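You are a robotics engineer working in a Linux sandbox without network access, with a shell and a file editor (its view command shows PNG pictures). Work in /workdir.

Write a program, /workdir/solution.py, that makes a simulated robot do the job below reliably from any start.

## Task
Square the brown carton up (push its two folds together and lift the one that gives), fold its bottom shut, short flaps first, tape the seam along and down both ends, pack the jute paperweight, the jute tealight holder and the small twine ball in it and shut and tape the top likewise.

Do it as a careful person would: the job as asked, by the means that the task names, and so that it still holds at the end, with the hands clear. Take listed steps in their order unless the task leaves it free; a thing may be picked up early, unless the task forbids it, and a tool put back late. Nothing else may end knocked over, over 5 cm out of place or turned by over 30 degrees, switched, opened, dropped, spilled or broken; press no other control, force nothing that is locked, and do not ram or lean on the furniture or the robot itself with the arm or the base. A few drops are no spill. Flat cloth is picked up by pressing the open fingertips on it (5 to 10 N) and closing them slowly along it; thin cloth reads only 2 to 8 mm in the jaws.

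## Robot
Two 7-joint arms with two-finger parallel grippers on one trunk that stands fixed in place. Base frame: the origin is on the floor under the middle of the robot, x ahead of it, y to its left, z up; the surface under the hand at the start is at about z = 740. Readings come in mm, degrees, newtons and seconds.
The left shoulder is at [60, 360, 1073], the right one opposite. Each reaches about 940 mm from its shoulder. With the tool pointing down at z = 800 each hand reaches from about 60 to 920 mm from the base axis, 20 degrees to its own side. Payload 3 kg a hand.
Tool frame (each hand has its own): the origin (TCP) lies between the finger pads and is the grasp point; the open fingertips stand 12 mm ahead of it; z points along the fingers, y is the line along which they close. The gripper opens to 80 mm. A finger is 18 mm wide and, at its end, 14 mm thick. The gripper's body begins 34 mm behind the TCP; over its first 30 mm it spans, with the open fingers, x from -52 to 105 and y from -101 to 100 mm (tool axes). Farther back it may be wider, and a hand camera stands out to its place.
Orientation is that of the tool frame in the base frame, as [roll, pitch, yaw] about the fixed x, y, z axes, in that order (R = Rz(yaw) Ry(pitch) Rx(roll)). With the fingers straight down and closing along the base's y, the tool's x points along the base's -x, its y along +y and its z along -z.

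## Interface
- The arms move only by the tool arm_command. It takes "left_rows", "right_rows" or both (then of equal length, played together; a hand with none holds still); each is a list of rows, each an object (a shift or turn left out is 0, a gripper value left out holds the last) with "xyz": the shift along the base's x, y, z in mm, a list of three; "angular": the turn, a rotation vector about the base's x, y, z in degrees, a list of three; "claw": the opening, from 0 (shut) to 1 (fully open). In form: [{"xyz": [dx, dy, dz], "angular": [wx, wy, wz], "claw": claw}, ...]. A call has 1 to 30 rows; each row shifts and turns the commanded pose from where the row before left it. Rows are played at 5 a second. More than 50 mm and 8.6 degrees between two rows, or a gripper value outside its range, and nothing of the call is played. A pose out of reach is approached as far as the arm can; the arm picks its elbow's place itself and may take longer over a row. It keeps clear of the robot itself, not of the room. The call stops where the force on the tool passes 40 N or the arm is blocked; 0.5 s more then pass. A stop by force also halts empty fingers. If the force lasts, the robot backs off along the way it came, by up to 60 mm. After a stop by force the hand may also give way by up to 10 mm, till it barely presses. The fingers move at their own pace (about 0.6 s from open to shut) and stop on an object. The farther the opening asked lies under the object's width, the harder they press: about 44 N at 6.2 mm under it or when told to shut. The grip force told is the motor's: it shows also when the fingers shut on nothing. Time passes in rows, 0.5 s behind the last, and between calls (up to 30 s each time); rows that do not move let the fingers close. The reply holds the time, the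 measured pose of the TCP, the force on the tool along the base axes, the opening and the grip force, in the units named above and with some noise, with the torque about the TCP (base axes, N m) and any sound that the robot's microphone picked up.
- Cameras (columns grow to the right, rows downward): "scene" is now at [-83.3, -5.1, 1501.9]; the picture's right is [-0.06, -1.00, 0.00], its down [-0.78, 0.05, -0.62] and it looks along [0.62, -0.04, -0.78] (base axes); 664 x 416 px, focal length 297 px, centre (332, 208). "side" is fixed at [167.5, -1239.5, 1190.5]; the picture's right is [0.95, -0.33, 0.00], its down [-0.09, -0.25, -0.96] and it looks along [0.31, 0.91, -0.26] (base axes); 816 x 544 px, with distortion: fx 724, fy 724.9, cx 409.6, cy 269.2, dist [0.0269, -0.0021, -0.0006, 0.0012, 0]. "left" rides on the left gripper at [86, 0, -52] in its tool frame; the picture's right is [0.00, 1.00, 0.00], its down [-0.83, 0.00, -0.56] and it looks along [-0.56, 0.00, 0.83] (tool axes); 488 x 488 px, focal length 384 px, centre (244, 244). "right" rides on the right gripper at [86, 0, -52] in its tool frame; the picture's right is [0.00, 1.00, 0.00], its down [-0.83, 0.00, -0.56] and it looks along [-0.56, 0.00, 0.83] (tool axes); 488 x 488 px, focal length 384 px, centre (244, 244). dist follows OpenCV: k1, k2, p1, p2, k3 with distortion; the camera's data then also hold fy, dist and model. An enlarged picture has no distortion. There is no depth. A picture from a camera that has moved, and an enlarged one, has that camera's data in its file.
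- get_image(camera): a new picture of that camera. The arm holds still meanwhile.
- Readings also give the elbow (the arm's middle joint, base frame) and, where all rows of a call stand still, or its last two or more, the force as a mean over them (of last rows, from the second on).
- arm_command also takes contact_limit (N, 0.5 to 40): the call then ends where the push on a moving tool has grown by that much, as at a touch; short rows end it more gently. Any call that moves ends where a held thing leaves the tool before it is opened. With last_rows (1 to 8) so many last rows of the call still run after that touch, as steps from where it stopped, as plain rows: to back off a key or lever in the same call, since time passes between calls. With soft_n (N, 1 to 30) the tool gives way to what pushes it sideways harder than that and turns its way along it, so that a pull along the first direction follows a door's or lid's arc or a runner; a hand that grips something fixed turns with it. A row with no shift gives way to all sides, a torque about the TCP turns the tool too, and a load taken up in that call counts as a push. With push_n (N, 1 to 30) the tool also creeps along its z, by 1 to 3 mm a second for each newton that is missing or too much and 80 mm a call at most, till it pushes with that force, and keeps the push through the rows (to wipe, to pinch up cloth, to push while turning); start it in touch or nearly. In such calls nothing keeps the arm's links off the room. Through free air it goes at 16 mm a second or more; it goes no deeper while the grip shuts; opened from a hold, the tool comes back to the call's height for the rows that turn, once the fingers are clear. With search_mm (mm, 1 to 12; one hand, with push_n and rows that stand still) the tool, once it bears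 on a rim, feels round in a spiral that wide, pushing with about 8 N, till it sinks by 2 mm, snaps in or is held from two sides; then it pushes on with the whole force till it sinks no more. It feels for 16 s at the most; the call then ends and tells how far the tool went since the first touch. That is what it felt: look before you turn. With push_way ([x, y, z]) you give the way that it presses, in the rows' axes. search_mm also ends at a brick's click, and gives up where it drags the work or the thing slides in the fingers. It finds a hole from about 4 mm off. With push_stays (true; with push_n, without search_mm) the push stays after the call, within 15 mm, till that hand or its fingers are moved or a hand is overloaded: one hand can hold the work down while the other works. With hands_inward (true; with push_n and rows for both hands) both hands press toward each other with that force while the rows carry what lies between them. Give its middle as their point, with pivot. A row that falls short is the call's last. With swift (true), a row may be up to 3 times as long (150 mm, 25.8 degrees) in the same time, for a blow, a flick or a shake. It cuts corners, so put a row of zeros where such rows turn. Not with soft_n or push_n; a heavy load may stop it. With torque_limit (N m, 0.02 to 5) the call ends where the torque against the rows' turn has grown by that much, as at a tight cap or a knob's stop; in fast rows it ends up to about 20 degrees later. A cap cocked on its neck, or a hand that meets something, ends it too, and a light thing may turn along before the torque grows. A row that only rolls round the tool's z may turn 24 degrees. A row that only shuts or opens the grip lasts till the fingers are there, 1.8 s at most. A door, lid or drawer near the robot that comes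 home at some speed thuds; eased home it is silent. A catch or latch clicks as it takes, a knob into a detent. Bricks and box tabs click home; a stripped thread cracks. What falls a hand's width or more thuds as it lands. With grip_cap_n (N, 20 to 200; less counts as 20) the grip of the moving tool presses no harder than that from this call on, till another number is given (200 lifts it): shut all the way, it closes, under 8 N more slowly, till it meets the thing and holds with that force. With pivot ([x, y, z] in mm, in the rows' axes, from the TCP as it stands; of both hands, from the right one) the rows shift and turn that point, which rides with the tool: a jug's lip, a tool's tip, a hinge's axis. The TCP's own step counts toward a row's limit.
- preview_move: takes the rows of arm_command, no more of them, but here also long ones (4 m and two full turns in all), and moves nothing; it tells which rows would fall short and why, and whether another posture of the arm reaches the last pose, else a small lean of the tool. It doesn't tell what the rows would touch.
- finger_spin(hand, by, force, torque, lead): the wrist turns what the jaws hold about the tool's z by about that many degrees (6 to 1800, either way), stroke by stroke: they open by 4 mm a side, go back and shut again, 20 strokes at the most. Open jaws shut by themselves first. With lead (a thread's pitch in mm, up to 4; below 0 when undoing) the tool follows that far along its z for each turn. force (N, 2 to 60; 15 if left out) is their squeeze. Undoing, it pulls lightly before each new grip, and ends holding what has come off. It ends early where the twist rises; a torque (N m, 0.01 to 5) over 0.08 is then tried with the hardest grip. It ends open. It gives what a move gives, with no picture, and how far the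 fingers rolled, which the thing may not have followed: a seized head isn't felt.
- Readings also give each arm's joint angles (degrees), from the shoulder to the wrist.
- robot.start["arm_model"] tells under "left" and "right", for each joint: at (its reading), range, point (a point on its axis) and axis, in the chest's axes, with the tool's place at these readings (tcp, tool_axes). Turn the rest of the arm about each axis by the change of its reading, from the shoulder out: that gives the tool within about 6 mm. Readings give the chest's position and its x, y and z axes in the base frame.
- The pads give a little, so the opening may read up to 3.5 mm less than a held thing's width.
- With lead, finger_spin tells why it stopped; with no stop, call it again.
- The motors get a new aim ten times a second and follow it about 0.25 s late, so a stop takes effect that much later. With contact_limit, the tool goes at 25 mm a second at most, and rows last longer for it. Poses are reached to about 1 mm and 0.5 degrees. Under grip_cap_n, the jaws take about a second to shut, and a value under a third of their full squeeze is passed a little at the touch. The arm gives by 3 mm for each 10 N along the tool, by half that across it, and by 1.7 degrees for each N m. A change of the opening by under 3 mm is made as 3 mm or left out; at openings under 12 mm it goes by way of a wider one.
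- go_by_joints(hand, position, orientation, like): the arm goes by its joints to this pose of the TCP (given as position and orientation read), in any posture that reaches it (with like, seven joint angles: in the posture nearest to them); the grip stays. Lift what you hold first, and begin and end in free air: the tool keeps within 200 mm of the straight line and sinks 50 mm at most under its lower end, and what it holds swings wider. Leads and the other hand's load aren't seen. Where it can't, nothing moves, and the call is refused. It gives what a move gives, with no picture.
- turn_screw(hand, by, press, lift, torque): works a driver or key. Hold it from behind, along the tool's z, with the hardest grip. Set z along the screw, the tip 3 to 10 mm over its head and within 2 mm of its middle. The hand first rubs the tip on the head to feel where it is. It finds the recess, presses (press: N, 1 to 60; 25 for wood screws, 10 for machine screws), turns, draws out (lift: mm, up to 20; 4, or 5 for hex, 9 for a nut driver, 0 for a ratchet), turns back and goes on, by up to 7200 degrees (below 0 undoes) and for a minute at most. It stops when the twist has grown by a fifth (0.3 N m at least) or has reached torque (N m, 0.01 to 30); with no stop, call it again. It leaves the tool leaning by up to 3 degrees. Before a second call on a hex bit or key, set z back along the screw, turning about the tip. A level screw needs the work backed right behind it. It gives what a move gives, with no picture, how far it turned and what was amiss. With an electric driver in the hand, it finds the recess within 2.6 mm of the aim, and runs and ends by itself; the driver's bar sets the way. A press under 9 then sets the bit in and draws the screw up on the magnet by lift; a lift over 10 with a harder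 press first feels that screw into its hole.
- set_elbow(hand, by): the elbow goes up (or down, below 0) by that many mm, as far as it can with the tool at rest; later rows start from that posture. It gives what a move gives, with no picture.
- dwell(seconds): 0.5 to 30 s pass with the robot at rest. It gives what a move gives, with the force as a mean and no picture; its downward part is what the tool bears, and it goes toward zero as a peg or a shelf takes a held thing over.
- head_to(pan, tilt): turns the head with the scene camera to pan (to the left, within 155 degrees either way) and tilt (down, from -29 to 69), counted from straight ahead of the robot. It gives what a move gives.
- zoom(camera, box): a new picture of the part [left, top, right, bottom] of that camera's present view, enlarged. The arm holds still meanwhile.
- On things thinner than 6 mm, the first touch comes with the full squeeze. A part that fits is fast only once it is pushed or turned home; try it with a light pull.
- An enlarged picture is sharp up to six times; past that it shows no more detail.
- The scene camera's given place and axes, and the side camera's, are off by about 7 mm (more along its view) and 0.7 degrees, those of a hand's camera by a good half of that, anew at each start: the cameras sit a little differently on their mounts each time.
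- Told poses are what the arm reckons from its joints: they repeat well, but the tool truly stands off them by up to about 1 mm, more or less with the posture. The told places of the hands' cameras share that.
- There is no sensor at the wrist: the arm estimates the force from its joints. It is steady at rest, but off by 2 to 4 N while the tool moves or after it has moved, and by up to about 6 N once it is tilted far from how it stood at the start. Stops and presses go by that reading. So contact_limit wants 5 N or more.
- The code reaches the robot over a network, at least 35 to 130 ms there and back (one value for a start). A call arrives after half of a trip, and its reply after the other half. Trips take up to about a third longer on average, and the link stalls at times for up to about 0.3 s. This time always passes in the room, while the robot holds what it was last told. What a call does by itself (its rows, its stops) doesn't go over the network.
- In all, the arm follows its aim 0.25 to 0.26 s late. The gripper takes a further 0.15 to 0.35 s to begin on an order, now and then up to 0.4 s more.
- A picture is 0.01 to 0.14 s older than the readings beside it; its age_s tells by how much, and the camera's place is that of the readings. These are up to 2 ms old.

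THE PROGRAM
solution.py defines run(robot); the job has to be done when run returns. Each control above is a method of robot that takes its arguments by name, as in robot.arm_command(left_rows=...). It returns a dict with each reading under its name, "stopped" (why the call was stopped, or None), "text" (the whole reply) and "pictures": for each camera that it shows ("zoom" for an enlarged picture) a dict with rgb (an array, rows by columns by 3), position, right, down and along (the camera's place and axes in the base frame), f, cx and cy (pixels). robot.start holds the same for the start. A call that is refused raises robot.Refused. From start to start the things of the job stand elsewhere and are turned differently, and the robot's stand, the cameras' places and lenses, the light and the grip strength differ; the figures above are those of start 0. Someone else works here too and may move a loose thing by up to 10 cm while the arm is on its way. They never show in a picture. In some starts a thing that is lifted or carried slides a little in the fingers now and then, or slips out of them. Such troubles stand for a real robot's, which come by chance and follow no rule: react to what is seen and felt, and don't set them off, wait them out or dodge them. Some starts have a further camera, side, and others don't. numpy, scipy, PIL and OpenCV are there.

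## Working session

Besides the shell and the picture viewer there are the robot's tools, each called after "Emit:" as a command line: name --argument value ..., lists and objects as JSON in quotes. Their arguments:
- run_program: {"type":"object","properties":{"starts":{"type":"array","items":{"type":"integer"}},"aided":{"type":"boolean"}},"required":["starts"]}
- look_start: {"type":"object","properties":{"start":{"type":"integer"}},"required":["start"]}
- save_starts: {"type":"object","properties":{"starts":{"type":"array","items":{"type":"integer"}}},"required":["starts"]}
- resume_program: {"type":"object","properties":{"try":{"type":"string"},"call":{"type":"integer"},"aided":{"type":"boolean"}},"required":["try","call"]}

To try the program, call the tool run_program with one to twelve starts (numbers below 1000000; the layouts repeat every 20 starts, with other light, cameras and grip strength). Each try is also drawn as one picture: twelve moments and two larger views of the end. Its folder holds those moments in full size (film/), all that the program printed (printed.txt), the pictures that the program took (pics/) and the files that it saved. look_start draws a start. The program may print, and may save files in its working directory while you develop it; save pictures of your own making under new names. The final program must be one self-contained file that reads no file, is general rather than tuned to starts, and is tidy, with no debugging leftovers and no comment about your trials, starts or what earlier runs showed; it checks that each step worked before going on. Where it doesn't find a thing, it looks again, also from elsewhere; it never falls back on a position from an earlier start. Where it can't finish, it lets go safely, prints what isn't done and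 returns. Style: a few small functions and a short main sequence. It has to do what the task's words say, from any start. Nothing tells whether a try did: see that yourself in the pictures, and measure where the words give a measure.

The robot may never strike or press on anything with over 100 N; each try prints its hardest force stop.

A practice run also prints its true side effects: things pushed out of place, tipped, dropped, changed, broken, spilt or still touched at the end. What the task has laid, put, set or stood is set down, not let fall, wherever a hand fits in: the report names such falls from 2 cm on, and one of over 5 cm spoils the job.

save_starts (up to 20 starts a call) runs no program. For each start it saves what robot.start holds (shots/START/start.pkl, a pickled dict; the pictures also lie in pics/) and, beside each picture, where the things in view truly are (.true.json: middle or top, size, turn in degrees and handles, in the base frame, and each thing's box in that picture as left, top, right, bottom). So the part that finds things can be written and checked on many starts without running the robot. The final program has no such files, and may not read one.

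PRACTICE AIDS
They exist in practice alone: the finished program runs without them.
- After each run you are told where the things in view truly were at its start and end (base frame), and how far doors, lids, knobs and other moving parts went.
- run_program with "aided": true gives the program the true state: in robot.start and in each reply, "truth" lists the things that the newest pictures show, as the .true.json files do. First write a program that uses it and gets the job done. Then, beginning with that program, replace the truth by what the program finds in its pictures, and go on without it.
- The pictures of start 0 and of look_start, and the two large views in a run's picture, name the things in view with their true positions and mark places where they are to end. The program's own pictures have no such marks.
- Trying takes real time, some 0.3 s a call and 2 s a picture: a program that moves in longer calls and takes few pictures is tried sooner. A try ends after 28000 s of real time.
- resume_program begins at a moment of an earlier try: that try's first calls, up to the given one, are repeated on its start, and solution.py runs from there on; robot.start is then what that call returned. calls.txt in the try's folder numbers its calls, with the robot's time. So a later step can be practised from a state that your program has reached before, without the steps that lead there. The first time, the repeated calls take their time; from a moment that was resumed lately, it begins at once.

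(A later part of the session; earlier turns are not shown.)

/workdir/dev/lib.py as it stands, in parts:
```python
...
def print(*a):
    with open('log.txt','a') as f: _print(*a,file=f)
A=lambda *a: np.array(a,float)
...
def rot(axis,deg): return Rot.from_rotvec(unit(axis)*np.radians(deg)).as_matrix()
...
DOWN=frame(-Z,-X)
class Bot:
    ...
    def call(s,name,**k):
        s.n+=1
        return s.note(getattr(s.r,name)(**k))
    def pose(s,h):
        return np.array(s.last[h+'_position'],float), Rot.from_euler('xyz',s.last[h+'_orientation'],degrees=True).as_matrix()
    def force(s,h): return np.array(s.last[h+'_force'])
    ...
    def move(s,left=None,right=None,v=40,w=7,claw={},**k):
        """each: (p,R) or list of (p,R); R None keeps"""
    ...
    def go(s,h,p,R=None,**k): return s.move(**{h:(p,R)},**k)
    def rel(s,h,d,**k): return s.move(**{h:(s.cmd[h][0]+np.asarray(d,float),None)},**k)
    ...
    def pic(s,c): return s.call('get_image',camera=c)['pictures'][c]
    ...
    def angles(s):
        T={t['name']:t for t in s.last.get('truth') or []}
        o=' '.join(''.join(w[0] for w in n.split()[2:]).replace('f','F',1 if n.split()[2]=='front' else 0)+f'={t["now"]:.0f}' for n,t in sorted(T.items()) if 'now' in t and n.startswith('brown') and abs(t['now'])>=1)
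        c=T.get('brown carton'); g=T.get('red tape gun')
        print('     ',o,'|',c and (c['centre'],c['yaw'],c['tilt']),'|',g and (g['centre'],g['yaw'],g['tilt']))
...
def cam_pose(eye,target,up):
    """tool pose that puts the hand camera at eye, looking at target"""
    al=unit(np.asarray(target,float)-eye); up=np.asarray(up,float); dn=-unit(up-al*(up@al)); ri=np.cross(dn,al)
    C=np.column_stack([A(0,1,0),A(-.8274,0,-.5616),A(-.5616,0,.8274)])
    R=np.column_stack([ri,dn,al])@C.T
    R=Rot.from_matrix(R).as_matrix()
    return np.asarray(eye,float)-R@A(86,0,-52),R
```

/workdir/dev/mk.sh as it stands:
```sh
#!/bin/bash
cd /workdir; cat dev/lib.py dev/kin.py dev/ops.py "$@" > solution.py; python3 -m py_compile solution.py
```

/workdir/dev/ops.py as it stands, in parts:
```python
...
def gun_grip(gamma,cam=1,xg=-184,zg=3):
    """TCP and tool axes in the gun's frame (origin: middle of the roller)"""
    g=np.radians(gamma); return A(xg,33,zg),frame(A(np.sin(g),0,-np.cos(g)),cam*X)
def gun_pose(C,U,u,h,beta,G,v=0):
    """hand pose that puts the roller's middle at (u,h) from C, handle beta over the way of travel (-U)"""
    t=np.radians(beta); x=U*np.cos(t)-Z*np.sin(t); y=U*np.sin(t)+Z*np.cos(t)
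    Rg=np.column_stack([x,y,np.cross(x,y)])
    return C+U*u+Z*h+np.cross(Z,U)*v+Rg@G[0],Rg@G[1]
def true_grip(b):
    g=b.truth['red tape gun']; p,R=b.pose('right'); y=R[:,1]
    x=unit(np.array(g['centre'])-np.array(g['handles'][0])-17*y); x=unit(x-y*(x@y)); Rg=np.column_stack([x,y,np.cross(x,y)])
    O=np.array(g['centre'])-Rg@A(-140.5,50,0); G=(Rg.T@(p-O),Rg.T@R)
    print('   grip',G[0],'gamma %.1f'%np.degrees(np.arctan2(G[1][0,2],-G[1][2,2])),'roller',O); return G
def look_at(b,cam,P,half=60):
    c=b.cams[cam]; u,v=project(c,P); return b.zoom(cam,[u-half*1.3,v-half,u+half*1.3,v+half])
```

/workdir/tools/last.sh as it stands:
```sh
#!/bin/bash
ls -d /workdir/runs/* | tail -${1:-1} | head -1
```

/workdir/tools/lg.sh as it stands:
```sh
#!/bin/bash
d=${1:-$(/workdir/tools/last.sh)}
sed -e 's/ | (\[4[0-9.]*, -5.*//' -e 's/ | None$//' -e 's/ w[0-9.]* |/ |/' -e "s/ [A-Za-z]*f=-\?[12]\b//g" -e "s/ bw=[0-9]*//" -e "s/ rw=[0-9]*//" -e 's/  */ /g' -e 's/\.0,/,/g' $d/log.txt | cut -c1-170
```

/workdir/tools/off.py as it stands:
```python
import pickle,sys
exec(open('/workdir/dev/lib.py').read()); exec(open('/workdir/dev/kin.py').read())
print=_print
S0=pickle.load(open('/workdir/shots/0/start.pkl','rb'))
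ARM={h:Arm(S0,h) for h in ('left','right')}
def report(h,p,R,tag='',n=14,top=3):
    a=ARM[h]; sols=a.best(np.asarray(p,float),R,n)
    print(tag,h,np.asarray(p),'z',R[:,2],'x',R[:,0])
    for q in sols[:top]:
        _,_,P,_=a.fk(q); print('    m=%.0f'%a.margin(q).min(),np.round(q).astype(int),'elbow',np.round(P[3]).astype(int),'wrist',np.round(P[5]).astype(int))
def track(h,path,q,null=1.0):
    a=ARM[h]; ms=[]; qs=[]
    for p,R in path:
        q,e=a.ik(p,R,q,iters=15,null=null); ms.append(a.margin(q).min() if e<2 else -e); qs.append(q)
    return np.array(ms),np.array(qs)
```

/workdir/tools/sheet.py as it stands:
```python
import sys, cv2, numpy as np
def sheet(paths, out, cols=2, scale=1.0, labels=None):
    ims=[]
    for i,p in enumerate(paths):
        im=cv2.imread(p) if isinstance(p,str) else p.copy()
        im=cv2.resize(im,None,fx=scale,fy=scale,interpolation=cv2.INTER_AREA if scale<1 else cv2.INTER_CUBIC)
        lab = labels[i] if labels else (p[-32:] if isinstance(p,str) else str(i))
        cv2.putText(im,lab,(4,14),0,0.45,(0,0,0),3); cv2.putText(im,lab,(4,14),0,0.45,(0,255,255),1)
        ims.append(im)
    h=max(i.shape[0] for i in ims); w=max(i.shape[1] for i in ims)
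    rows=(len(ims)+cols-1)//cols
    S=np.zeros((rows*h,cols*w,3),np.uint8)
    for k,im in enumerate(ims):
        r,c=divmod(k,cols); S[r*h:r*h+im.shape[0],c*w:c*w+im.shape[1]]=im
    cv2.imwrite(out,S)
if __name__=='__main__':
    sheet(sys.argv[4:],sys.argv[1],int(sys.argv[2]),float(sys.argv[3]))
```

View /workdir/view/a.png

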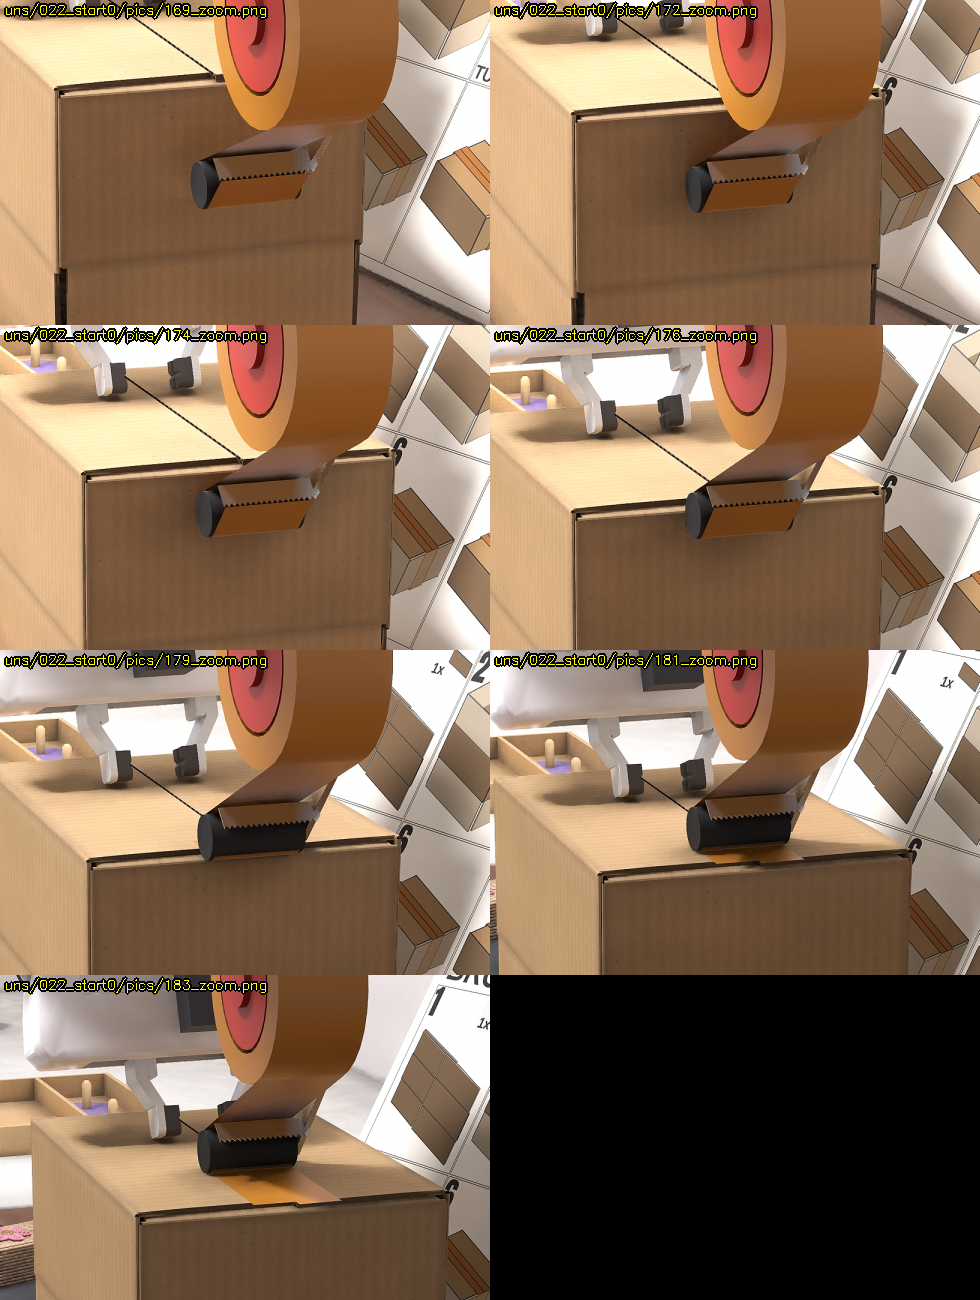

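Emit:
resume_program --try "022_start0" --call 133 --aided true

```text
start 0: the program ran to its end; ended at 308 s after 22 calls; force stops 0; side effects: carton back bottom is still touched; carton front bottom is still touched; tape gun is still touched; picture: runs/023_start0/film.png
truly, at the start (base frame, mm): brown carton middle [547.0, -151.0, 742.0], turned -83.0 degrees; jute paperweight middle [496.0, 182.0, 765.0], turned 20.0 degrees; brown carton inside top [503.0, -156.0, 828.0], turned -83.0 degrees; jute tealight holder middle [530.0, 88.0, 769.0], turned 20.0 degrees; small twine ball middle [462.0, 276.0, 770.0], turned 20.0 degrees; brown carton back bottom flap middle [474.0, -330.0, 752.0], turned to 0.0 degrees (shut 90.0, open 0.0); brown carton back wall middle [568.0, -319.0, 752.0], turned to 178.0 degrees (shut 90.0, open 0.0); brown carton right bottom flap middle [482.0, -365.0, 745.0], turned to -0.0 degrees (shut 90.0, open 0.0); brown carton right wall middle [572.0, -354.0, 745.0], turned to 2.0 degrees (shut 90.0, open 0.0); project board middle [496.0, 182.0, 744.0], turned 20.0 degrees; brown carton front bottom flap middle [454.0, -162.0, 742.0], turned to 0.0 degrees (shut 90.0, open 0.0); brown carton back top flap middle [661.0, -308.0, 752.0], turned to 0.0 degrees (shut 90.0, open 0.0); brown carton left bottom flap middle [454.0, -126.0, 749.0], turned to 0.0 degrees (shut 90.0, open 0.0); brown carton left wall middle [543.0, -116.0, 749.0], turned to 2.0 degrees (shut 90.0, open 0.0); brown carton right top flap middle [661.0, -343.0, 745.0], turned to -0.0 degrees (shut 90.0, open 0.0); brown carton front top flap middle [640.0, -139.0, 742.0], turned to 0.0 degrees (shut 90.0, open 0.0)
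truly, at the end (base frame, mm): brown carton middle [453.0, -186.0, 876.0], turned -91.0 degrees; jute paperweight middle [496.0, 182.0, 765.0], turned 20.0 degrees; brown carton inside top [540.0, -187.0, 921.0], turned -91.0 degrees; jute tealight holder middle [530.0, 87.0, 769.0], turned 20.0 degrees; small twine ball middle [462.0, 276.0, 770.0], turned 20.0 degrees; brown carton left bottom flap middle [540.0, -112.0, 923.0], turned to 89.8 degrees (shut 90.0, open 0.0); brown carton front bottom flap middle [496.0, -187.0, 927.0], turned to 90.0 degrees (shut 90.0, open 0.0); brown carton back bottom flap middle [583.0, -194.0, 927.0], turned to 89.9 degrees (shut 90.0, open 0.0); brown carton left wall middle [542.0, -68.0, 876.0], turned to 88.0 degrees (shut 90.0, open 0.0); brown carton back wall middle [626.0, -195.0, 876.0], turned to 92.0 degrees (shut 90.0, open 0.0); brown carton right bottom flap middle [539.0, -269.0, 923.0], turned to 89.8 degrees (shut 90.0, open 0.0); red tape gun middle [537.0, -372.0, 1053.0], turned -89.0 degrees; brown carton right wall middle [537.0, -312.0, 876.0], turned to 88.0 degrees (shut 90.0, open 0.0); brown carton left top flap middle [542.0, -68.0, 787.0], turned to 0.0 degrees (shut 90.0, open 0.0); brown carton front top flap middle [454.0, -186.0, 783.0], turned to 1.3 degrees (shut 90.0, open 0.0); brown carton back top flap middle [626.0, -195.0, 783.0], turned to 1.1 degrees (shut 90.0, open 0.0)
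truly, parts that move: brown carton back bottom flap turns from 90 (shut) to 0 (open) degrees: 0 at the start, 0 to 89.9 on the way, 89.9 at the end; brown carton back wall turns from 90 (shut) to 0 (open) degrees: 178 at the start, 92 to 178 on the way, 92 at the end; brown carton right bottom flap turns from 90 (shut) to 0 (open) degrees: -0 at the start, -0 to 89.8 on the way, 89.8 at the end; brown carton right wall turns from 90 (shut) to 0 (open) degrees: 2 at the start, 2 to 88 on the way, 88 at the end; brown carton front bottom flap turns from 90 (shut) to 0 (open) degrees: 0 at the start, 0 to 90 on the way, 90 at the end; brown carton back top flap turns from 90 (shut) to 0 (open) degrees: 0 at the start, 0 to 1.5 on the way, 1.1 at the end; brown carton left bottom flap turns from 90 (shut) to 0 (open) degrees: 0 at the start, 0 to 89.8 on the way, 89.8 at the end; brown carton left wall turns from 90 (shut) to 0 (open) degrees: 2 at the start, 2 to 88 on the way, 88 at the end
```

```bash
cd /workdir; tools/lg.sh; python3 tools/sheet.py view/a.png 2 0.5 $(tools/last.sh)/pics/*zoom.png
```

```text
 grip [-288.5 33. 0.9] gamma 87.4 roller [ 535.3 -361.6 887.1]
[4] (140, -50, 92) t=292.8 l p[ 538.6 -150.6 943.5] F[-0.2 -0.1 6.8] | r p[ 536.4 -373.9 1164.5] F[-0.5 -1.1 -3.3] w22.0
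 grip [-288.5 33. 0.4] gamma 87.6 roller [ 538.5 -331.4 877.2]
 T [0.14, -0.02, -0.25]
 bbf=90 Fbf=90 lbf=90 lw=88 rbf=90 | ([453, -186, 876.0], -91, 90) | ([537, -386, 1016.0], 88, 90)
[6] (126, -50, 92) t=295.2 l p[ 538.6 -150.6 943.5] F[-0.3 -0.1 6.9] | r p[ 536.1 -361.2 1164.8] F[ 0.1 -4.4 -3.7] w22.0
 grip [-288.1 31.4 0.7] gamma 87.6 roller [ 538.7 -326.3 877.1]
 T [-0.71, 0.08, -0.33]
 bbf=90 Fbf=90 lbf=90 lw=88 rbf=90 | ([453, -186, 876.0], -91, 90) | ([537, -378, 1017.0], 85, 90)
[8] (122, -50, 92) t=297.0 l p[ 538.6 -150.5 943.5] F[-0.5 0.2 6.9] | r p[ 536.3 -357.6 1164.4] F[-0.1 -5. -3.6] w22.0
 grip [-287.8 30.8 0.5] gamma 87.6 roller [ 538.6 -325.3 876.8]
 T [-1, 0.01, -0.24]
 bbf=90 Fbf=90 lbf=90 lw=88 rbf=90 | ([453, -186, 876.0], -91, 90) | ([537, -376, 1017.0], -83, 90)
[11] (122, -40, 92) t=299.3 l p[ 538.6 -150.5 943.5] F[-0.5 0.3 6.9] | r p[ 536.6 -358. 1174.5] F[-0.9 -3.9 -4.1] w22.0
 grip [-287.9 31. 0.2] gamma 87.6 roller [ 538.6 -325. 886.9]
 T [-0.95, 0.02, -0.33]
 bbf=90 Fbf=90 lbf=90 lw=88 rbf=90 | ([453, -186, 876.0], -91, 90) | ([537, -376, 1027.0], -81, 90)
[14] (118, -40, 92) t=301.2 l p[ 538.7 -150.3 943.5] F[-0.2 0.6 7. ] | r p[ 536.9 -354.2 1174.4] F[-1.1 -5.1 -3.4] w22.0
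 grip [-287.9 30. 1.5] gamma 87.0 roller [ 537.3 -323.7 886.6]
 T [-1, -0.02, -0.29]
 bbf=90 Fbf=90 lbf=90 lw=88 rbf=90 | ([453, -186, 876.0], -91, 90) | ([537, -374, 1027.0], -87, 90)
[16] (118, -30, 92) t=303.5 l p[ 538.8 -150.2 943.5] F[-0.4 0.8 7. ] | r p[ 537. -353.7 1185.1] F[-0.6 -4.6 -5.5] w22.2
 grip [-287.5 28.9 1.4] gamma 87.0 roller [ 537.3 -323.3 897.8]
 T [-0.84, 0.19, -0.09]
 bbf=90 Fbf=90 lbf=90 lw=88 rbf=90 | ([453, -186, 876.0], -91, 90) | ([537, -374, 1038.0], -88, 90)
[19] (114, -30, 92) t=305.4 l p[ 538.9 -150.1 943.5] F[-0.3 1.2 7. ] | r p[ 537.1 -349.7 1185.2] F[-0.6 -6.1 -3.3] w22.2
 grip [-287.7 27.7 0.7] gamma 87.7 roller [ 539.8 -322. 897.5]
 T [-0.9, 0.04, -0.12]
 bbf=90 Fbf=90 lbf=90 lw=88 rbf=90 | ([453, -186, 876.0], -91, 90) | ([538, -372, 1038.0], -88, 90)
[21] (114, -15, 92) t=307.8 l p[ 538.8 -150.2 943.2] F[-0.3 1.3 7. ] | r p[ 536.3 -349.9 1199.8] F[ 1. -4.1 -5.1] w22.2
 grip [-287.2 27.4 0.5] gamma 87.7 roller [ 538.8 -321.5 912.7]
 T [-1, 0.23, -0.35]
 bbf=90 Fbf=90 lbf=90 lw=88 rbf=90 | ([453, -186, 876.0], -91, 90) | ([537, -372, 1053.0], -89, 90)
```

View /workdir/view/a.png

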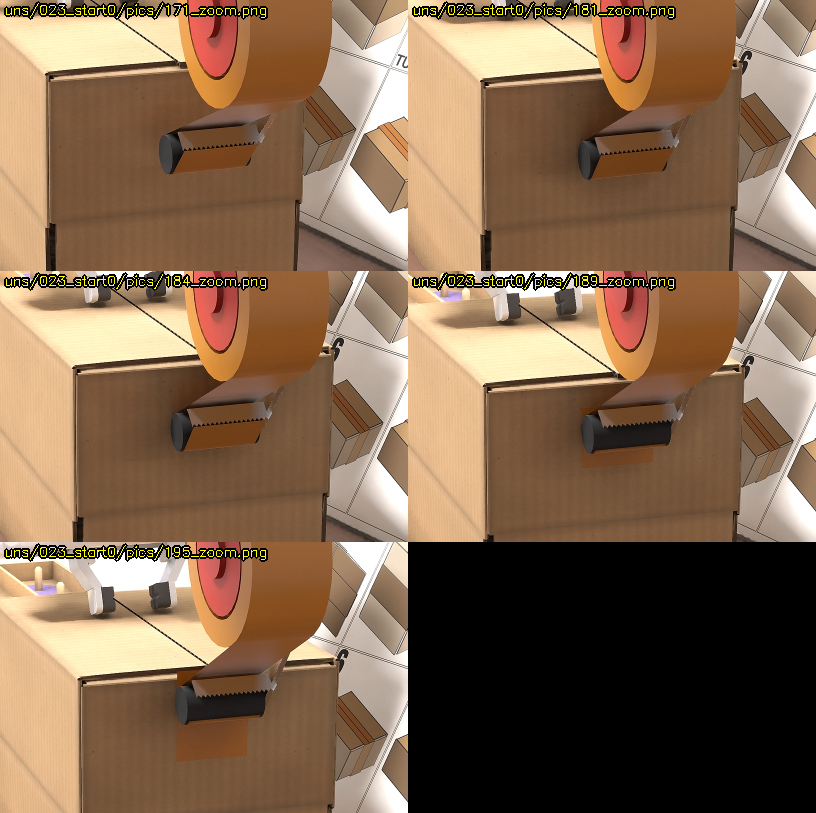

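```bash
cd /workdir
cat > dev/e17.py <<'E'
def run(robot):
    b=Bot(robot)
    U=rot(Z,-91)@X; V=np.cross(Z,U); C=A(540,-191,927)
    b.call('dwell',seconds=.5); b.pic('side'); G=true_grip(b)
    def to(u,h,beta,v=8,look=False,t=.5):
        P=gun_pose(C,U,u,h,beta,G)
        b.move(right=P,v=v); b.call('dwell',seconds=t)
        p,R=b.pose('right'); g=b.truth['red tape gun']
        print((u,h,beta),'F',b.force('right'),'T',b.last['right_wrist_torque'],'dp',p-P[0],'drot',np.round(Rot.from_matrix(R@P[1].T).as_rotvec(degrees=True)*10),b.last['right_gripper_force'],b.last['right_gripper_width'],g['centre'])
        if look: look_at(b,'side',C+U*u+Z*h,40)
    to(145,-50,92,20); to(138,-50,92,4); to(134,-50,92,4); to(130,-50,92,4,True,5)
    for u in (127,124,121,118,115,110,105): to(u,-50,92,4,True,5)
E
dev/mk.sh dev/e17.py
```

```text
(no output)
```

Emit:
resume_program --try "022_start0" --call 133 --aided true

```text
start 0: the program ran to its end; ended at 348 s after 32 calls; force stops 0; side effects: carton back bottom is still touched; carton front bottom is still touched; tape gun is still touched; picture: runs/024_start0/film.png
truly, at the start (base frame, mm): brown carton middle [547.0, -151.0, 742.0], turned -83.0 degrees; jute paperweight middle [496.0, 182.0, 765.0], turned 20.0 degrees; brown carton inside top [503.0, -156.0, 828.0], turned -83.0 degrees; jute tealight holder middle [530.0, 88.0, 769.0], turned 20.0 degrees; small twine ball middle [462.0, 276.0, 770.0], turned 20.0 degrees; brown carton back bottom flap middle [474.0, -330.0, 752.0], turned to 0.0 degrees (shut 90.0, open 0.0); brown carton back wall middle [568.0, -319.0, 752.0], turned to 178.0 degrees (shut 90.0, open 0.0); brown carton right bottom flap middle [482.0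, -365.0, 745.0], turned to -0.0 degrees (shut 90.0, open 0.0); brown carton right wall middle [572.0, -354.0, 745.0], turned to 2.0 degrees (shut 90.0, open 0.0); project board middle [496.0, 182.0, 744.0], turned 20.0 degrees; brown carton front bottom flap middle [454.0, -162.0, 742.0], turned to 0.0 degrees (shut 90.0, open 0.0); brown carton back top flap middle [661.0, -308.0, 752.0], turned to 0.0 degrees (shut 90.0, open 0.0); brown carton left bottom flap middle [454.0, -126.0, 749.0], turned to 0.0 degrees (shut 90.0, open 0.0); brown carton left wall middle [543.0, -116.0, 749.0], turned to 2.0 degrees (shut 90.0, open 0.0); brown carton right top flap middle [661.0, -343.0, 745.0], turned to -0.0 degrees (shut 90.0, open 0.0); brown carton front top flap middle [640.0, -139.0, 742.0], turned to 0.0 degrees (shut 90.0, open 0.0)
truly, at the end (base frame, mm): brown carton middle [453.0, -185.0, 876.0], turned -91.0 degrees; jute paperweight middle [496.0, 182.0, 765.0], turned 20.0 degrees; brown carton inside top [540.0, -187.0, 921.0], turned -91.0 degrees; jute tealight holder middle [530.0, 87.0, 769.0], turned 20.0 degrees; small twine ball middle [462.0, 276.0, 770.0], turned 20.0 degrees; brown carton left bottom flap middle [540.0, -111.0, 923.0], turned to 89.7 degrees (shut 90.0, open 0.0); brown carton front bottom flap middle [496.0, -186.0, 927.0], turned to 90.0 degrees (shut 90.0, open 0.0); brown carton back bottom flap middle [584.0, -194.0, 927.0], turned to 90.0 degrees (shut 90.0, open 0.0); brown carton left wall middle [542.0, -68.0, 876.0], turned to 88.0 degrees (shut 90.0, open 0.0); brown carton back wall middle [627.0, -194.0, 876.0], turned to 92.0 degrees (shut 90.0, open 0.0); brown carton right bottom flap middle [540.0, -269.0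, 923.0], turned to 89.7 degrees (shut 90.0, open 0.0); red tape gun middle [538.0, -367.0, 1019.0], turned -88.0 degrees; brown carton right wall middle [538.0, -312.0, 876.0], turned to 88.0 degrees (shut 90.0, open 0.0); brown carton left top flap middle [542.0, -68.0, 787.0], turned to 0.0 degrees (shut 90.0, open 0.0); brown carton front top flap middle [454.0, -185.0, 783.0], turned to 1.0 degrees (shut 90.0, open 0.0); brown carton back top flap middle [626.0, -194.0, 783.0], turned to 1.4 degrees (shut 90.0, open 0.0)
truly, parts that move: brown carton back bottom flap turns from 90 (shut) to 0 (open) degrees: 0 at the start, 0 to 90 on the way, 90 at the end; brown carton back wall turns from 90 (shut) to 0 (open) degrees: 178 at the start, 92 to 178 on the way, 92 at the end; brown carton right bottom flap turns from 90 (shut) to 0 (open) degrees: -0 at the start, -0 to 89.8 on the way, 89.7 at the end; brown carton right wall turns from 90 (shut) to 0 (open) degrees: 2 at the start, 2 to 88 on the way, 88 at the end; brown carton front bottom flap turns from 90 (shut) to 0 (open) degrees: 0 at the start, 0 to 90 on the way, 90 at the end; brown carton back top flap turns from 90 (shut) to 0 (open) degrees: 0 at the start, 0 to 1.4 on the way, 1.4 at the end; brown carton left bottom flap turns from 90 (shut) to 0 (open) degrees: 0 at the start, 0 to 89.8 on the way, 89.7 at the end; brown carton left wall turns from 90 (shut) to 0 (open) degrees: 2 at the start, 2 to 88 on the way, 88 at the end
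```

```bash
cd /workdir; cat $(tools/last.sh)/log.txt; python3 tools/sheet.py view/a.png 4 0.35 $(ls $(tools/last.sh)/pics/*zoom.png | tail -8)
```

```text
   grip [-288.5   33.     0.9] gamma 87.4 roller [ 535.3 -361.6  887.1]
(145, -50, 92) F [-0.3 -1.3 -3.2] T [0.2, -0.05, -0.26] dp [-0.1  0.   0.3] drot [-1.  0. -1.] 43.6 22.0 [536.0, -392.0, 1016.0]
(138, -50, 92) F [ 0.3 -0.8 -4.1] T [0.15, -0.09, -0.3] dp [-0.1  0.1  0.1] drot [-1.  0. -1.] 44.2 22.0 [537.0, -384.0, 1016.0]
(134, -50, 92) F [ 0.  -1.1 -4.7] T [-0.29, 0.22, -0.22] dp [-0.   0.3  0.5] drot [-4.  0. -1.] 43.6 22.0 [537.0, -381.0, 1016.0]
(130, -50, 92) F [ 0.5 -2.7 -5.6] T [-0.62, 0.07, -0.22] dp [-0.2 -1.   0.2] drot [-7.  0. -2.] 43.7 22.0 [537.0, -380.0, 1016.0]
(127, -50, 92) F [-0.6 -3.6 -5.7] T [-0.83, -0.14, -0.12] dp [ 0.  -1.4 -0.2] drot [-10.   0.  -3.] 43.8 22.0 [537.0, -379.0, 1016.0]
(124, -50, 92) F [-1.  -4.9 -5. ] T [-0.77, -0.02, -0.26] dp [ 0.1 -1.6  0.2] drot [-13.   0.  -3.] 44.3 22.0 [537.0, -377.0, 1017.0]
(121, -50, 92) F [-1.2 -4.9 -5.2] T [-0.92, 0.0, -0.18] dp [ 0.3 -2.3 -0.1] drot [-14.   0.  -3.] 44.2 22.0 [537.0, -376.0, 1017.0]
(118, -50, 92) F [-0.6 -5.4 -5.4] T [-0.89, 0.02, -0.17] dp [ 0.7 -1.4  0.5] drot [-15.   0.  -3.] 43.9 22.2 [537.0, -374.0, 1018.0]
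(115, -50, 92) F [-0.3 -4.7 -5. ] T [-1.28, -0.04, -0.18] dp [ 0.3 -1.7  0.4] drot [-15.   0.  -3.] 44.3 22.5 [537.0, -372.0, 1018.0]
(110, -50, 92) F [-0.1 -4.8 -4.7] T [-1.36, -0.02, -0.17] dp [ 0.5 -2.3 -0.2] drot [-16.   1.  -3.] 43.7 22.5 [537.0, -370.0, 1018.0]
(105, -50, 92) F [-0.9 -5.5 -4.7] T [-1.19, -0.04, -0.18] dp [ 0.1 -1.2  0.4] drot [-18.   1.  -3.] 43.9 23.0 [537.0, -367.0, 1019.0]
```

View /workdir/view/a.png

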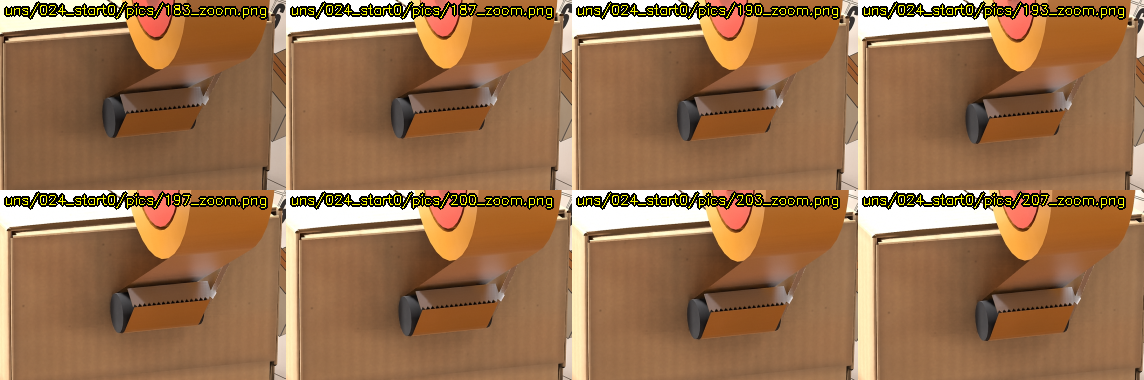

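```bash
cd /workdir; python3 tools/sheet.py view/a.png 2 0.9 runs/023*/pics/{189,195}_zoom.png
```

```text
(no output)
```

View /workdir/view/a.png

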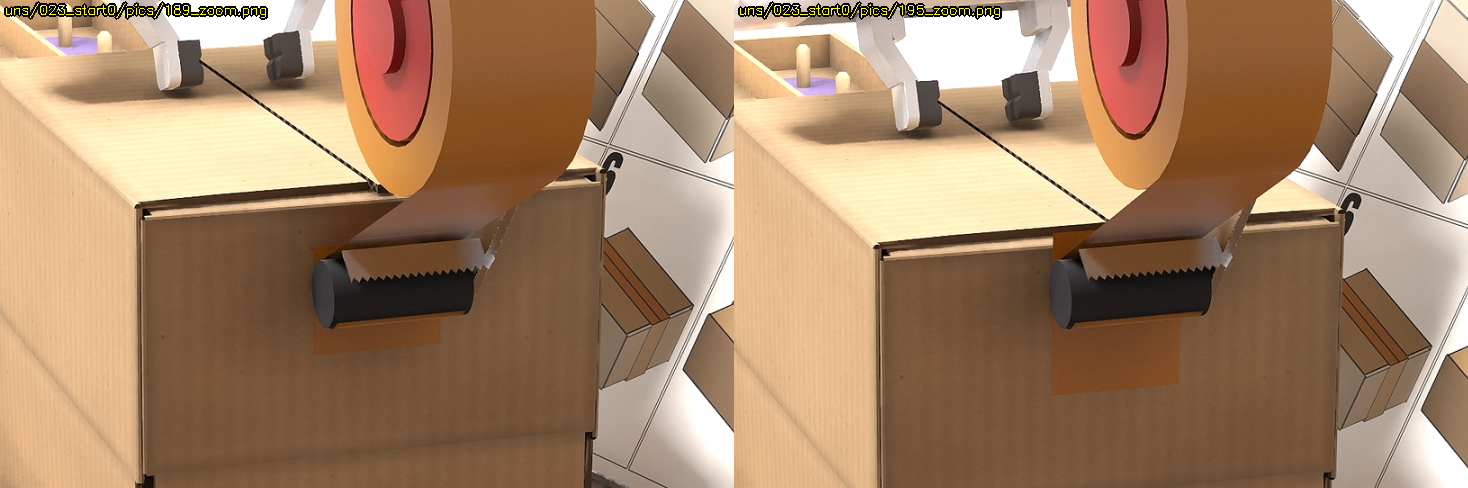

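```bash
cd /workdir; tail -3 runs/023_start0/calls.txt
cat > dev/e18.py <<'E'
def run(robot):
    b=Bot(robot)
    U=rot(Z,-91)@X; V=np.cross(Z,U); C=A(540,-191,927)
    b.call('dwell',seconds=.5); b.pic('side'); G=gun_grip(87.4,1,-288.4,0.8)
    G=(G[0],G[1]) if (gun_pose(C,U,114,-15,92,G)[1][:,0]@b.pose('right')[1][:,0])>0 else gun_grip(87.4,-1,-288.4,.8)
    def to(u,h,beta,v=8,look=False,t=.5):
        P=gun_pose(C,U,u,h,beta,G)
        b.move(right=P,v=v); b.call('dwell',seconds=t)
        p,R=b.pose('right')
        print((u,h,beta),'F',b.force('right'),'dp',p-P[0],'drot',np.round(Rot.from_matrix(R@P[1].T).as_rotvec(degrees=True)*10),b.last['right_gripper_width']); b.angles()
        if look: look_at(b,'side',C+U*u+Z*h,90)
    to(114,-3,92,4); to(119,6,92,4); to(116,11,92,4,True); to(80,11,90); to(20,11,90,8,True)
    b.rel('left',Z*30,v=10); b.call('dwell',seconds=1); b.angles(); look_at(b,'side',C,90)
    b.go('left',A(480,250,1050),DOWN)
    to(-40,11,90); to(-100,11,90,8,True); b.pic('scene')
    print(b.last['right_joint angles'])
E
dev/mk.sh dev/e18.py
```

```text
153 306.7 s arm_command
154 307.8 s dwell
155 307.9 s zoom
```

Emit:
resume_program --try "023_start0" --call 155 --aided true

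```text
start 0: the program ran to its end; ended at 336 s after 24 calls; force stops 0; side effects: tape gun is still touched; picture: runs/025_start0/film.png
truly, at the start (base frame, mm): brown carton middle [547.0, -151.0, 742.0], turned -83.0 degrees; jute paperweight middle [496.0, 182.0, 765.0], turned 20.0 degrees; brown carton inside top [503.0, -156.0, 828.0], turned -83.0 degrees; jute tealight holder middle [530.0, 88.0, 769.0], turned 20.0 degrees; small twine ball middle [462.0, 276.0, 770.0], turned 20.0 degrees; brown carton back bottom flap middle [474.0, -330.0, 752.0], turned to 0.0 degrees (shut 90.0, open 0.0); brown carton back wall middle [568.0, -319.0, 752.0], turned to 178.0 degrees (shut 90.0, open 0.0); brown carton right bottom flap middle [482.0, -365.0, 745.0], turned to -0.0 degrees (shut 90.0, open 0.0); brown carton right wall middle [572.0, -354.0, 745.0], turned to 2.0 degrees (shut 90.0, open 0.0); project board middle [496.0, 182.0, 744.0], turned 20.0 degrees; brown carton front bottom flap middle [454.0, -162.0, 742.0], turned to 0.0 degrees (shut 90.0, open 0.0); brown carton back top flap middle [661.0, -308.0, 752.0], turned to 0.0 degrees (shut 90.0, open 0.0); brown carton left bottom flap middle [454.0, -126.0, 749.0], turned to 0.0 degrees (shut 90.0, open 0.0); brown carton left wall middle [543.0, -116.0, 749.0], turned to 2.0 degrees (shut 90.0, open 0.0); brown carton right top flap middle [661.0, -343.0, 745.0], turned to -0.0 degrees (shut 90.0, open 0.0); brown carton front top flap middle [640.0, -139.0, 742.0], turned to 0.0 degrees (shut 90.0, open 0.0)
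truly, at the end (base frame, mm): brown carton middle [454.0, -186.0, 876.0], turned -91.0 degrees; jute paperweight middle [496.0, 182.0, 765.0], turned 20.0 degrees; brown carton inside top [541.0, -187.0, 921.0], turned -91.0 degrees; jute tealight holder middle [530.0, 87.0, 769.0], turned 20.0 degrees; small twine ball middle [462.0, 276.0, 770.0], turned 20.0 degrees; red tape gun middle [541.0, -132.0, 1079.0], turned 82.0 degrees; brown carton left bottom flap middle [542.0, -108.0, 923.0], turned to 90.0 degrees (shut 90.0, open 0.0); project board middle [496.0, 182.0, 744.0], turned 20.0 degrees; brown carton front bottom flap middle [498.0, -186.0, 927.0], turned to 90.3 degrees (shut 90.0, open 0.0); brown carton back bottom flap middle [585.0, -188.0, 927.0], turned to 90.2 degrees (shut 90.0, open 0.0); brown carton right bottom flap middle [540.0, -266.0, 923.0], turned to 90.0 degrees (shut 90.0, open 0.0); brown carton left wall middle [543.0, -65.0, 876.0], turned to 89.8 degrees (shut 90.0, open 0.0); brown carton back wall middle [628.0, -188.0, 876.0], turned to 90.2 degrees (shut 90.0, open 0.0); brown carton right wall middle [540.0, -309.0, 876.0], turned to 89.8 degrees (shut 90.0, open 0.0); brown carton left top flap middle [543.0, -65.0, 787.0], turned to 0.0 degrees (shut 90.0, open 0.0)
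truly, parts that move: brown carton back bottom flap turns from 90 (shut) to 0 (open) degrees: 0 at the start, 0 to 90.3 on the way, 90.2 at the end; brown carton back wall turns from 90 (shut) to 0 (open) degrees: 178 at the start, 90.2 to 178 on the way, 90.2 at the end; brown carton right bottom flap turns from 90 (shut) to 0 (open) degrees: -0 at the start, -0 to 90 on the way, 90 at the end; brown carton right wall turns from 90 (shut) to 0 (open) degrees: 2 at the start, 2 to 89.8 on the way, 89.8 at the end; brown carton front bottom flap turns from 90 (shut) to 0 (open) degrees: 0 at the start, 0 to 90.3 on the way, 90.3 at the end; brown carton back top flap turns from 90 (shut) to 0 (open) degrees: 0 at the start, 0 to 2 on the way, 1.8 at the end; brown carton left bottom flap turns from 90 (shut) to 0 (open) degrees: 0 at the start, 0 to 90 on the way, 90 at the end; brown carton left wall turns from 90 (shut) to 0 (open) degrees: 2 at the start, 2 to 89.8 on the way, 89.8 at the end
```

```bash
cd /workdir; tools/lg.sh; python3 tools/sheet.py view/a.png 2 0.7 $(ls $(tools/last.sh)/pics/*zoom.png | tail -4); tail -2 $(tools/last.sh)/calls.txt
```

```text
(114, -3, 92) F [-0.4 -5.1 -5.6] dp [ 0.1 -0.8 -0.3] drot [-6. -1. -1.] 22.8
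 bbf=90 Fbf=90 lbf=90 lw=88 rbf=90 | ([453, -186, 876.0], -91, 90) | ([538, -371, 1064.0], -80, 90)
(119, 6, 92) F [ 0.1 -1.4 -2.1] dp [0.1 1.2 0.7] drot [ 8. -3. -1.] 22.8
 bbf=90 Fbf=90 lbf=90 lw=88 rbf=90 | ([453, -186, 876.0], -91, 90) | ([538, -371, 1074.0], -51, 90)
(116, 11, 92) F [-0.3 -2.2 -3.3] dp [ 0.4 1.2 -0.1] drot [ 7. -1. 0.] 22.8
 bbf=90 Fbf=90 lbf=90 lw=88 rbf=90 | ([453, -186, 876.0], -91, 90) | ([538, -368, 1078.0], -61, 90)
(80, 11, 90) F [ 1.6 -0.3 0. ] dp [-0.6 2.2 0.9] drot [25. -0. 0.] 22.0
 bbf=90 Fbf=90 lbf=90 lw=90 rbf=90 | ([455, -186, 876.0], -91, 90) | ([538, -311, 1079.0], 83, 90)
(20, 11, 90) F [-0.7 -2.4 3.7] dp [-0.7 2.4 1.4] drot [23. -2. 1.] 22.0
 bbf=90 Fbf=90 lbf=90 lw=90 rbf=90 | ([455, -186, 876.0], -91, 90) | ([540, -251, 1079.0], 80, 90)
 bbf=90 Fbf=90 lbf=90 lw=90 rbf=90 | ([454, -186, 876.0], -91, 90) | ([539, -251, 1079.0], 82, 90)
(-40, 11, 90) F [ 0.5 -2.3 3.5] dp [-0.7 2.1 1.4] drot [23. -2. 1.] 22.0
 bbf=90 Fbf=90 lbf=90 lw=90 rbf=90 | ([454, -186, 876.0], -91, 90) | ([541, -192, 1079.0], 81, 90)
(-100, 11, 90) F [ 0.3 -0.2 2.8] dp [-1.3 1.9 1.2] drot [25. -1. 0.] 22.0
 bbf=90 Fbf=90 lbf=90 lw=90 rbf=90 | ([454, -186, 876.0], -91, 90) | ([541, -132, 1079.0], 82, 90)
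[10.7, -7.3, 14.3, 104.6, 2.9, 79, -154.5]
178 335.6 s zoom
179 335.7 s get_image
```

View /workdir/view/a.png

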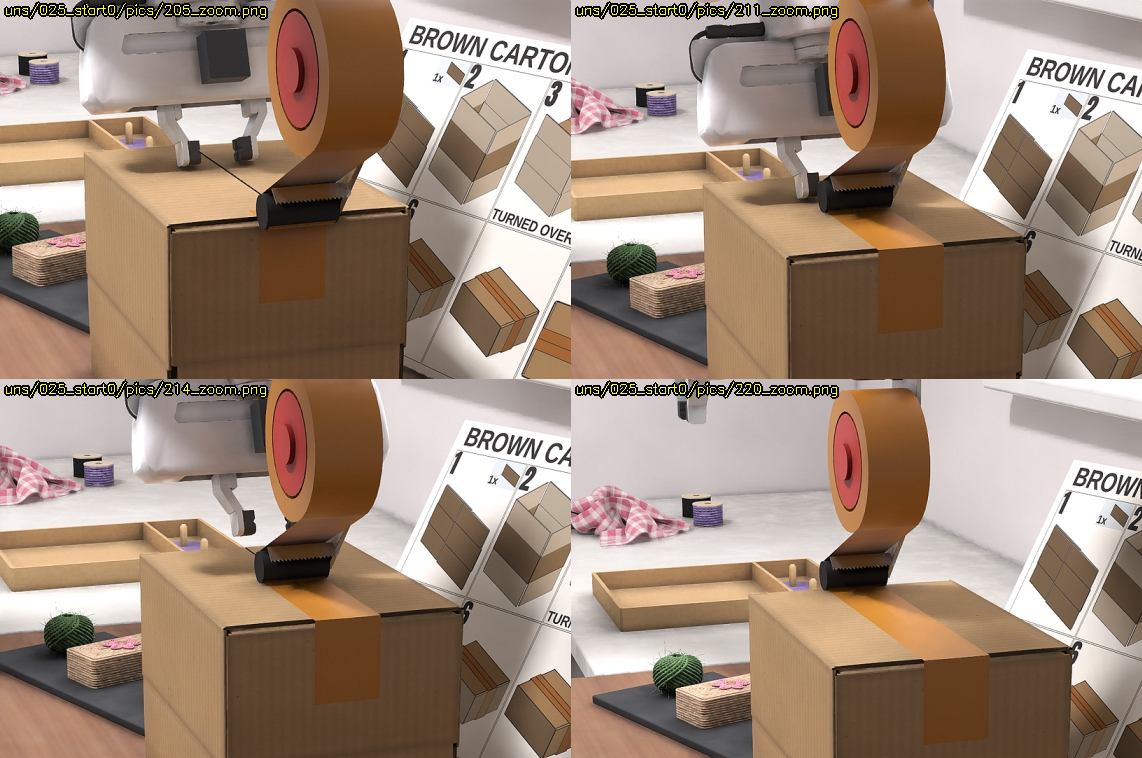

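```bash
cd /workdir
cat > dev/e19.py <<'E'
def run(robot):
    b=Bot(robot)
    U=rot(Z,-90.6)@X; V=np.cross(Z,U); C=A(541,-187,927)
    b.call('dwell',seconds=.5); b.pic('side'); G=true_grip(b)
    def to(u,h,beta,v=8,look=False,t=.5):
        P=gun_pose(C,U,u,h,beta,G)
        b.move(right=P,v=v); b.call('dwell',seconds=t)
        p,R=b.pose('right')
        print((u,h,beta),'F',b.force('right'),'dp',p-P[0],'drot',np.round(Rot.from_matrix(R@P[1].T).as_rotvec(degrees=True)*10),b.last['right_gripper_width']); b.angles()
        if look: look_at(b,'left',C+U*-140+Z*0,110)
    b.move(left=cam_pose(C+A(-200,300,40),C-U*130,Z),claw={'left':1}); b.pic('left')
    to(-120,11,85,5,True); to(-135,12,85,5,True); to(-150,12,85,5,True); to(-175,12,85,5,True); to(-175,-15,85,5,True); to(-160,-40,85,5,True)
E
dev/mk.sh dev/e19.py; cat > /tmp/t.py <<'E'
exec(open('/workdir/tools/off.py').read()); exec(open('/workdir/dev/ops.py').read())
U=rot(Z,-90.6)@X; C=A(541,-187,927)
p,R=cam_pose(C+A(-200,300,40),C-U*130,Z); report('left',p,R)
p,R=cam_pose(C+A(-100,350,100),C-U*130,Z); report('left',p,R)
for be in (85,70,60,50,45,40):
  for cam in (1,-1):
    G=gun_grip(87.4,cam,-288,0); p,R=gun_pose(C,U,-136,-45,be,G)
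    if R[0,0]>0: report('right',p,R,be,top=1)
E
python3 /tmp/t.py
```

```text
 left [405.2  58.8 911.8] z [ 0.7 -0.6  0.4] x [-0.3  0.3  0.9]
    m=19 [-36  60  45 155 125 101 -45] elbow [ 340  489 1180] wrist [282 244 879]
    m=18 [ 110   52  -41  156 -130  107   38] elbow [  14   71 1217] wrist [204 157 885]
 left [469.6 100.9 953.4] z [ 0.4 -0.9  0.2] x [-0.1  0.2  1. ]
    m=22 [-56  35  63 152 114  69  -4] elbow [ 241  496 1309] wrist [383 304 997]
    m=20 [ -2  15  13 154 126  93   7] elbow [ 220  346 1357] wrist [368 297 997]
    m=13 [ 112   83  -62  158 -151  115   77] elbow [   9   37 1072] wrist [305 253 930]
85 right [ 542.3  -58.8 1171.8] z [ 0.  -0.1 -1. ] x [ 1. -0.  0.]
    m=69 [ -42    7   79  102  -12   78 -140] elbow [ 153 -335 1385] wrist [ 466  -97 1380]
70 right [ 543.1   16.5 1163.9] z [ 0.  -0.3 -0.9] x [1. 0. 0.]
    m=74 [  27   19   21   80  -22   96 -132] elbow [ 203 -256 1348] wrist [ 475   26 1378]
60 right [ 543.6   64.4 1147.9] z [ 0.  -0.5 -0.9] x [1. 0. 0.]
    m=55 [  66   35  -28   61   -9  105 -141] elbow [ 193 -156 1290] wrist [ 467  119 1352]
50 right [ 544.1  108.8 1123.8] z [ 0.  -0.6 -0.8] x [1. 0. 0.]
45 right [ 544.3  129.3 1109. ] z [ 0.  -0.7 -0.7] x [1. 0. 0.]
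40 right [ 544.5  148.4 1092.4] z [ 0.  -0.8 -0.6] x [1. 0. 0.]
```

```bash
cd /workdir; sed -i "s/b.move(left=cam_pose(C+A(-200,300,40),C-U\*130,Z),claw={'left':1})/b.joints('left',*cam_pose(C+A(-130,400,130),C-U*130-Z*0,Z))/" dev/e19.py; dev/mk.sh dev/e19.py
```

```text
(no output)
```

Emit:
resume_program --try "025_start0" --call 179 --aided true

```text
start 0: the program ran to its end; ended at 357 s after 22 calls; force stops 0; side effects: tape gun is still touched; picture: runs/026_start0/film.png
truly, at the start (base frame, mm): brown carton middle [547.0, -151.0, 742.0], turned -83.0 degrees; jute paperweight middle [496.0, 182.0, 765.0], turned 20.0 degrees; brown carton inside top [503.0, -156.0, 828.0], turned -83.0 degrees; jute tealight holder middle [530.0, 88.0, 769.0], turned 20.0 degrees; small twine ball middle [462.0, 276.0, 770.0], turned 20.0 degrees; brown carton back bottom flap middle [474.0, -330.0, 752.0], turned to 0.0 degrees (shut 90.0, open 0.0); brown carton back wall middle [568.0, -319.0, 752.0], turned to 178.0 degrees (shut 90.0, open 0.0); brown carton right bottom flap middle [482.0, -365.0, 745.0], turned to -0.0 degrees (shut 90.0, open 0.0); brown carton right wall middle [572.0, -354.0, 745.0], turned to 2.0 degrees (shut 90.0, open 0.0); project board middle [496.0, 182.0, 744.0], turned 20.0 degrees; brown carton front bottom flap middle [454.0, -162.0, 742.0], turned to 0.0 degrees (shut 90.0, open 0.0); brown carton back top flap middle [661.0, -308.0, 752.0], turned to 0.0 degrees (shut 90.0, open 0.0); brown carton left bottom flap middle [454.0, -126.0, 749.0], turned to 0.0 degrees (shut 90.0, open 0.0); brown carton left wall middle [543.0, -116.0, 749.0], turned to 2.0 degrees (shut 90.0, open 0.0); brown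 carton right top flap middle [661.0, -343.0, 745.0], turned to -0.0 degrees (shut 90.0, open 0.0); brown carton front top flap middle [640.0, -139.0, 742.0], turned to 0.0 degrees (shut 90.0, open 0.0)
truly, at the end (base frame, mm): brown carton middle [454.0, -191.0, 876.0], turned -90.0 degrees; jute paperweight middle [496.0, 182.0, 765.0], turned 20.0 degrees; brown carton inside top [541.0, -191.0, 921.0], turned -90.0 degrees; jute tealight holder middle [530.0, 87.0, 769.0], turned 20.0 degrees; small twine ball middle [462.0, 276.0, 770.0], turned 20.0 degrees; red tape gun middle [543.0, -65.0, 1030.0], turned -91.0 degrees; project board middle [496.0, 182.0, 744.0], turned 20.0 degrees; brown carton left bottom flap middle [542.0, -113.0, 923.0], turned to 90.0 degrees (shut 90.0, open 0.0); brown carton left wall middle [542.0, -70.0, 876.0], turned to 89.8 degrees (shut 90.0, open 0.0); brown carton front bottom flap middle [497.0, -191.0, 927.0], turned to 90.3 degrees (shut 90.0, open 0.0); brown carton back bottom flap middle [585.0, -192.0, 927.0], turned to 90.2 degrees (shut 90.0, open 0.0); brown carton left top flap middle [542.0, -70.0, 787.0], turned to 0.0 degrees (shut 90.0, open 0.0); brown carton right bottom flap middle [541.0, -270.0, 923.0], turned to 90.0 degrees (shut 90.0, open 0.0); brown carton back wall middle [628.0, -192.0, 876.0], turned to 90.2 degrees (shut 90.0, open 0.0); brown carton front top flap middle [455.0, -191.0, 783.0], turned to 0.6 degrees (shut 90.0, open 0.0); brown carton right wall middle [540.0, -313.0, 876.0], turned to 89.8 degrees (shut 90.0, open 0.0)
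truly, parts that move: brown carton back bottom flap turns from 90 (shut) to 0 (open) degrees: 0 at the start, 0 to 90.3 on the way, 90.2 at the end; brown carton back wall turns from 90 (shut) to 0 (open) degrees: 178 at the start, 90.2 to 178 on the way, 90.2 at the end; brown carton right bottom flap turns from 90 (shut) to 0 (open) degrees: -0 at the start, -0 to 90 on the way, 90 at the end; brown carton right wall turns from 90 (shut) to 0 (open) degrees: 2 at the start, 2 to 89.8 on the way, 89.8 at the end; brown carton front bottom flap turns from 90 (shut) to 0 (open) degrees: 0 at the start, 0 to 90.3 on the way, 90.3 at the end; brown carton back top flap turns from 90 (shut) to 0 (open) degrees: 0 at the start, 0 to 2 on the way, 1.5 at the end; brown carton left bottom flap turns from 90 (shut) to 0 (open) degrees: 0 at the start, 0 to 90 on the way, 90 at the end; brown carton left wall turns from 90 (shut) to 0 (open) degrees: 2 at the start, 2 to 89.8 on the way, 89.8 at the end
```

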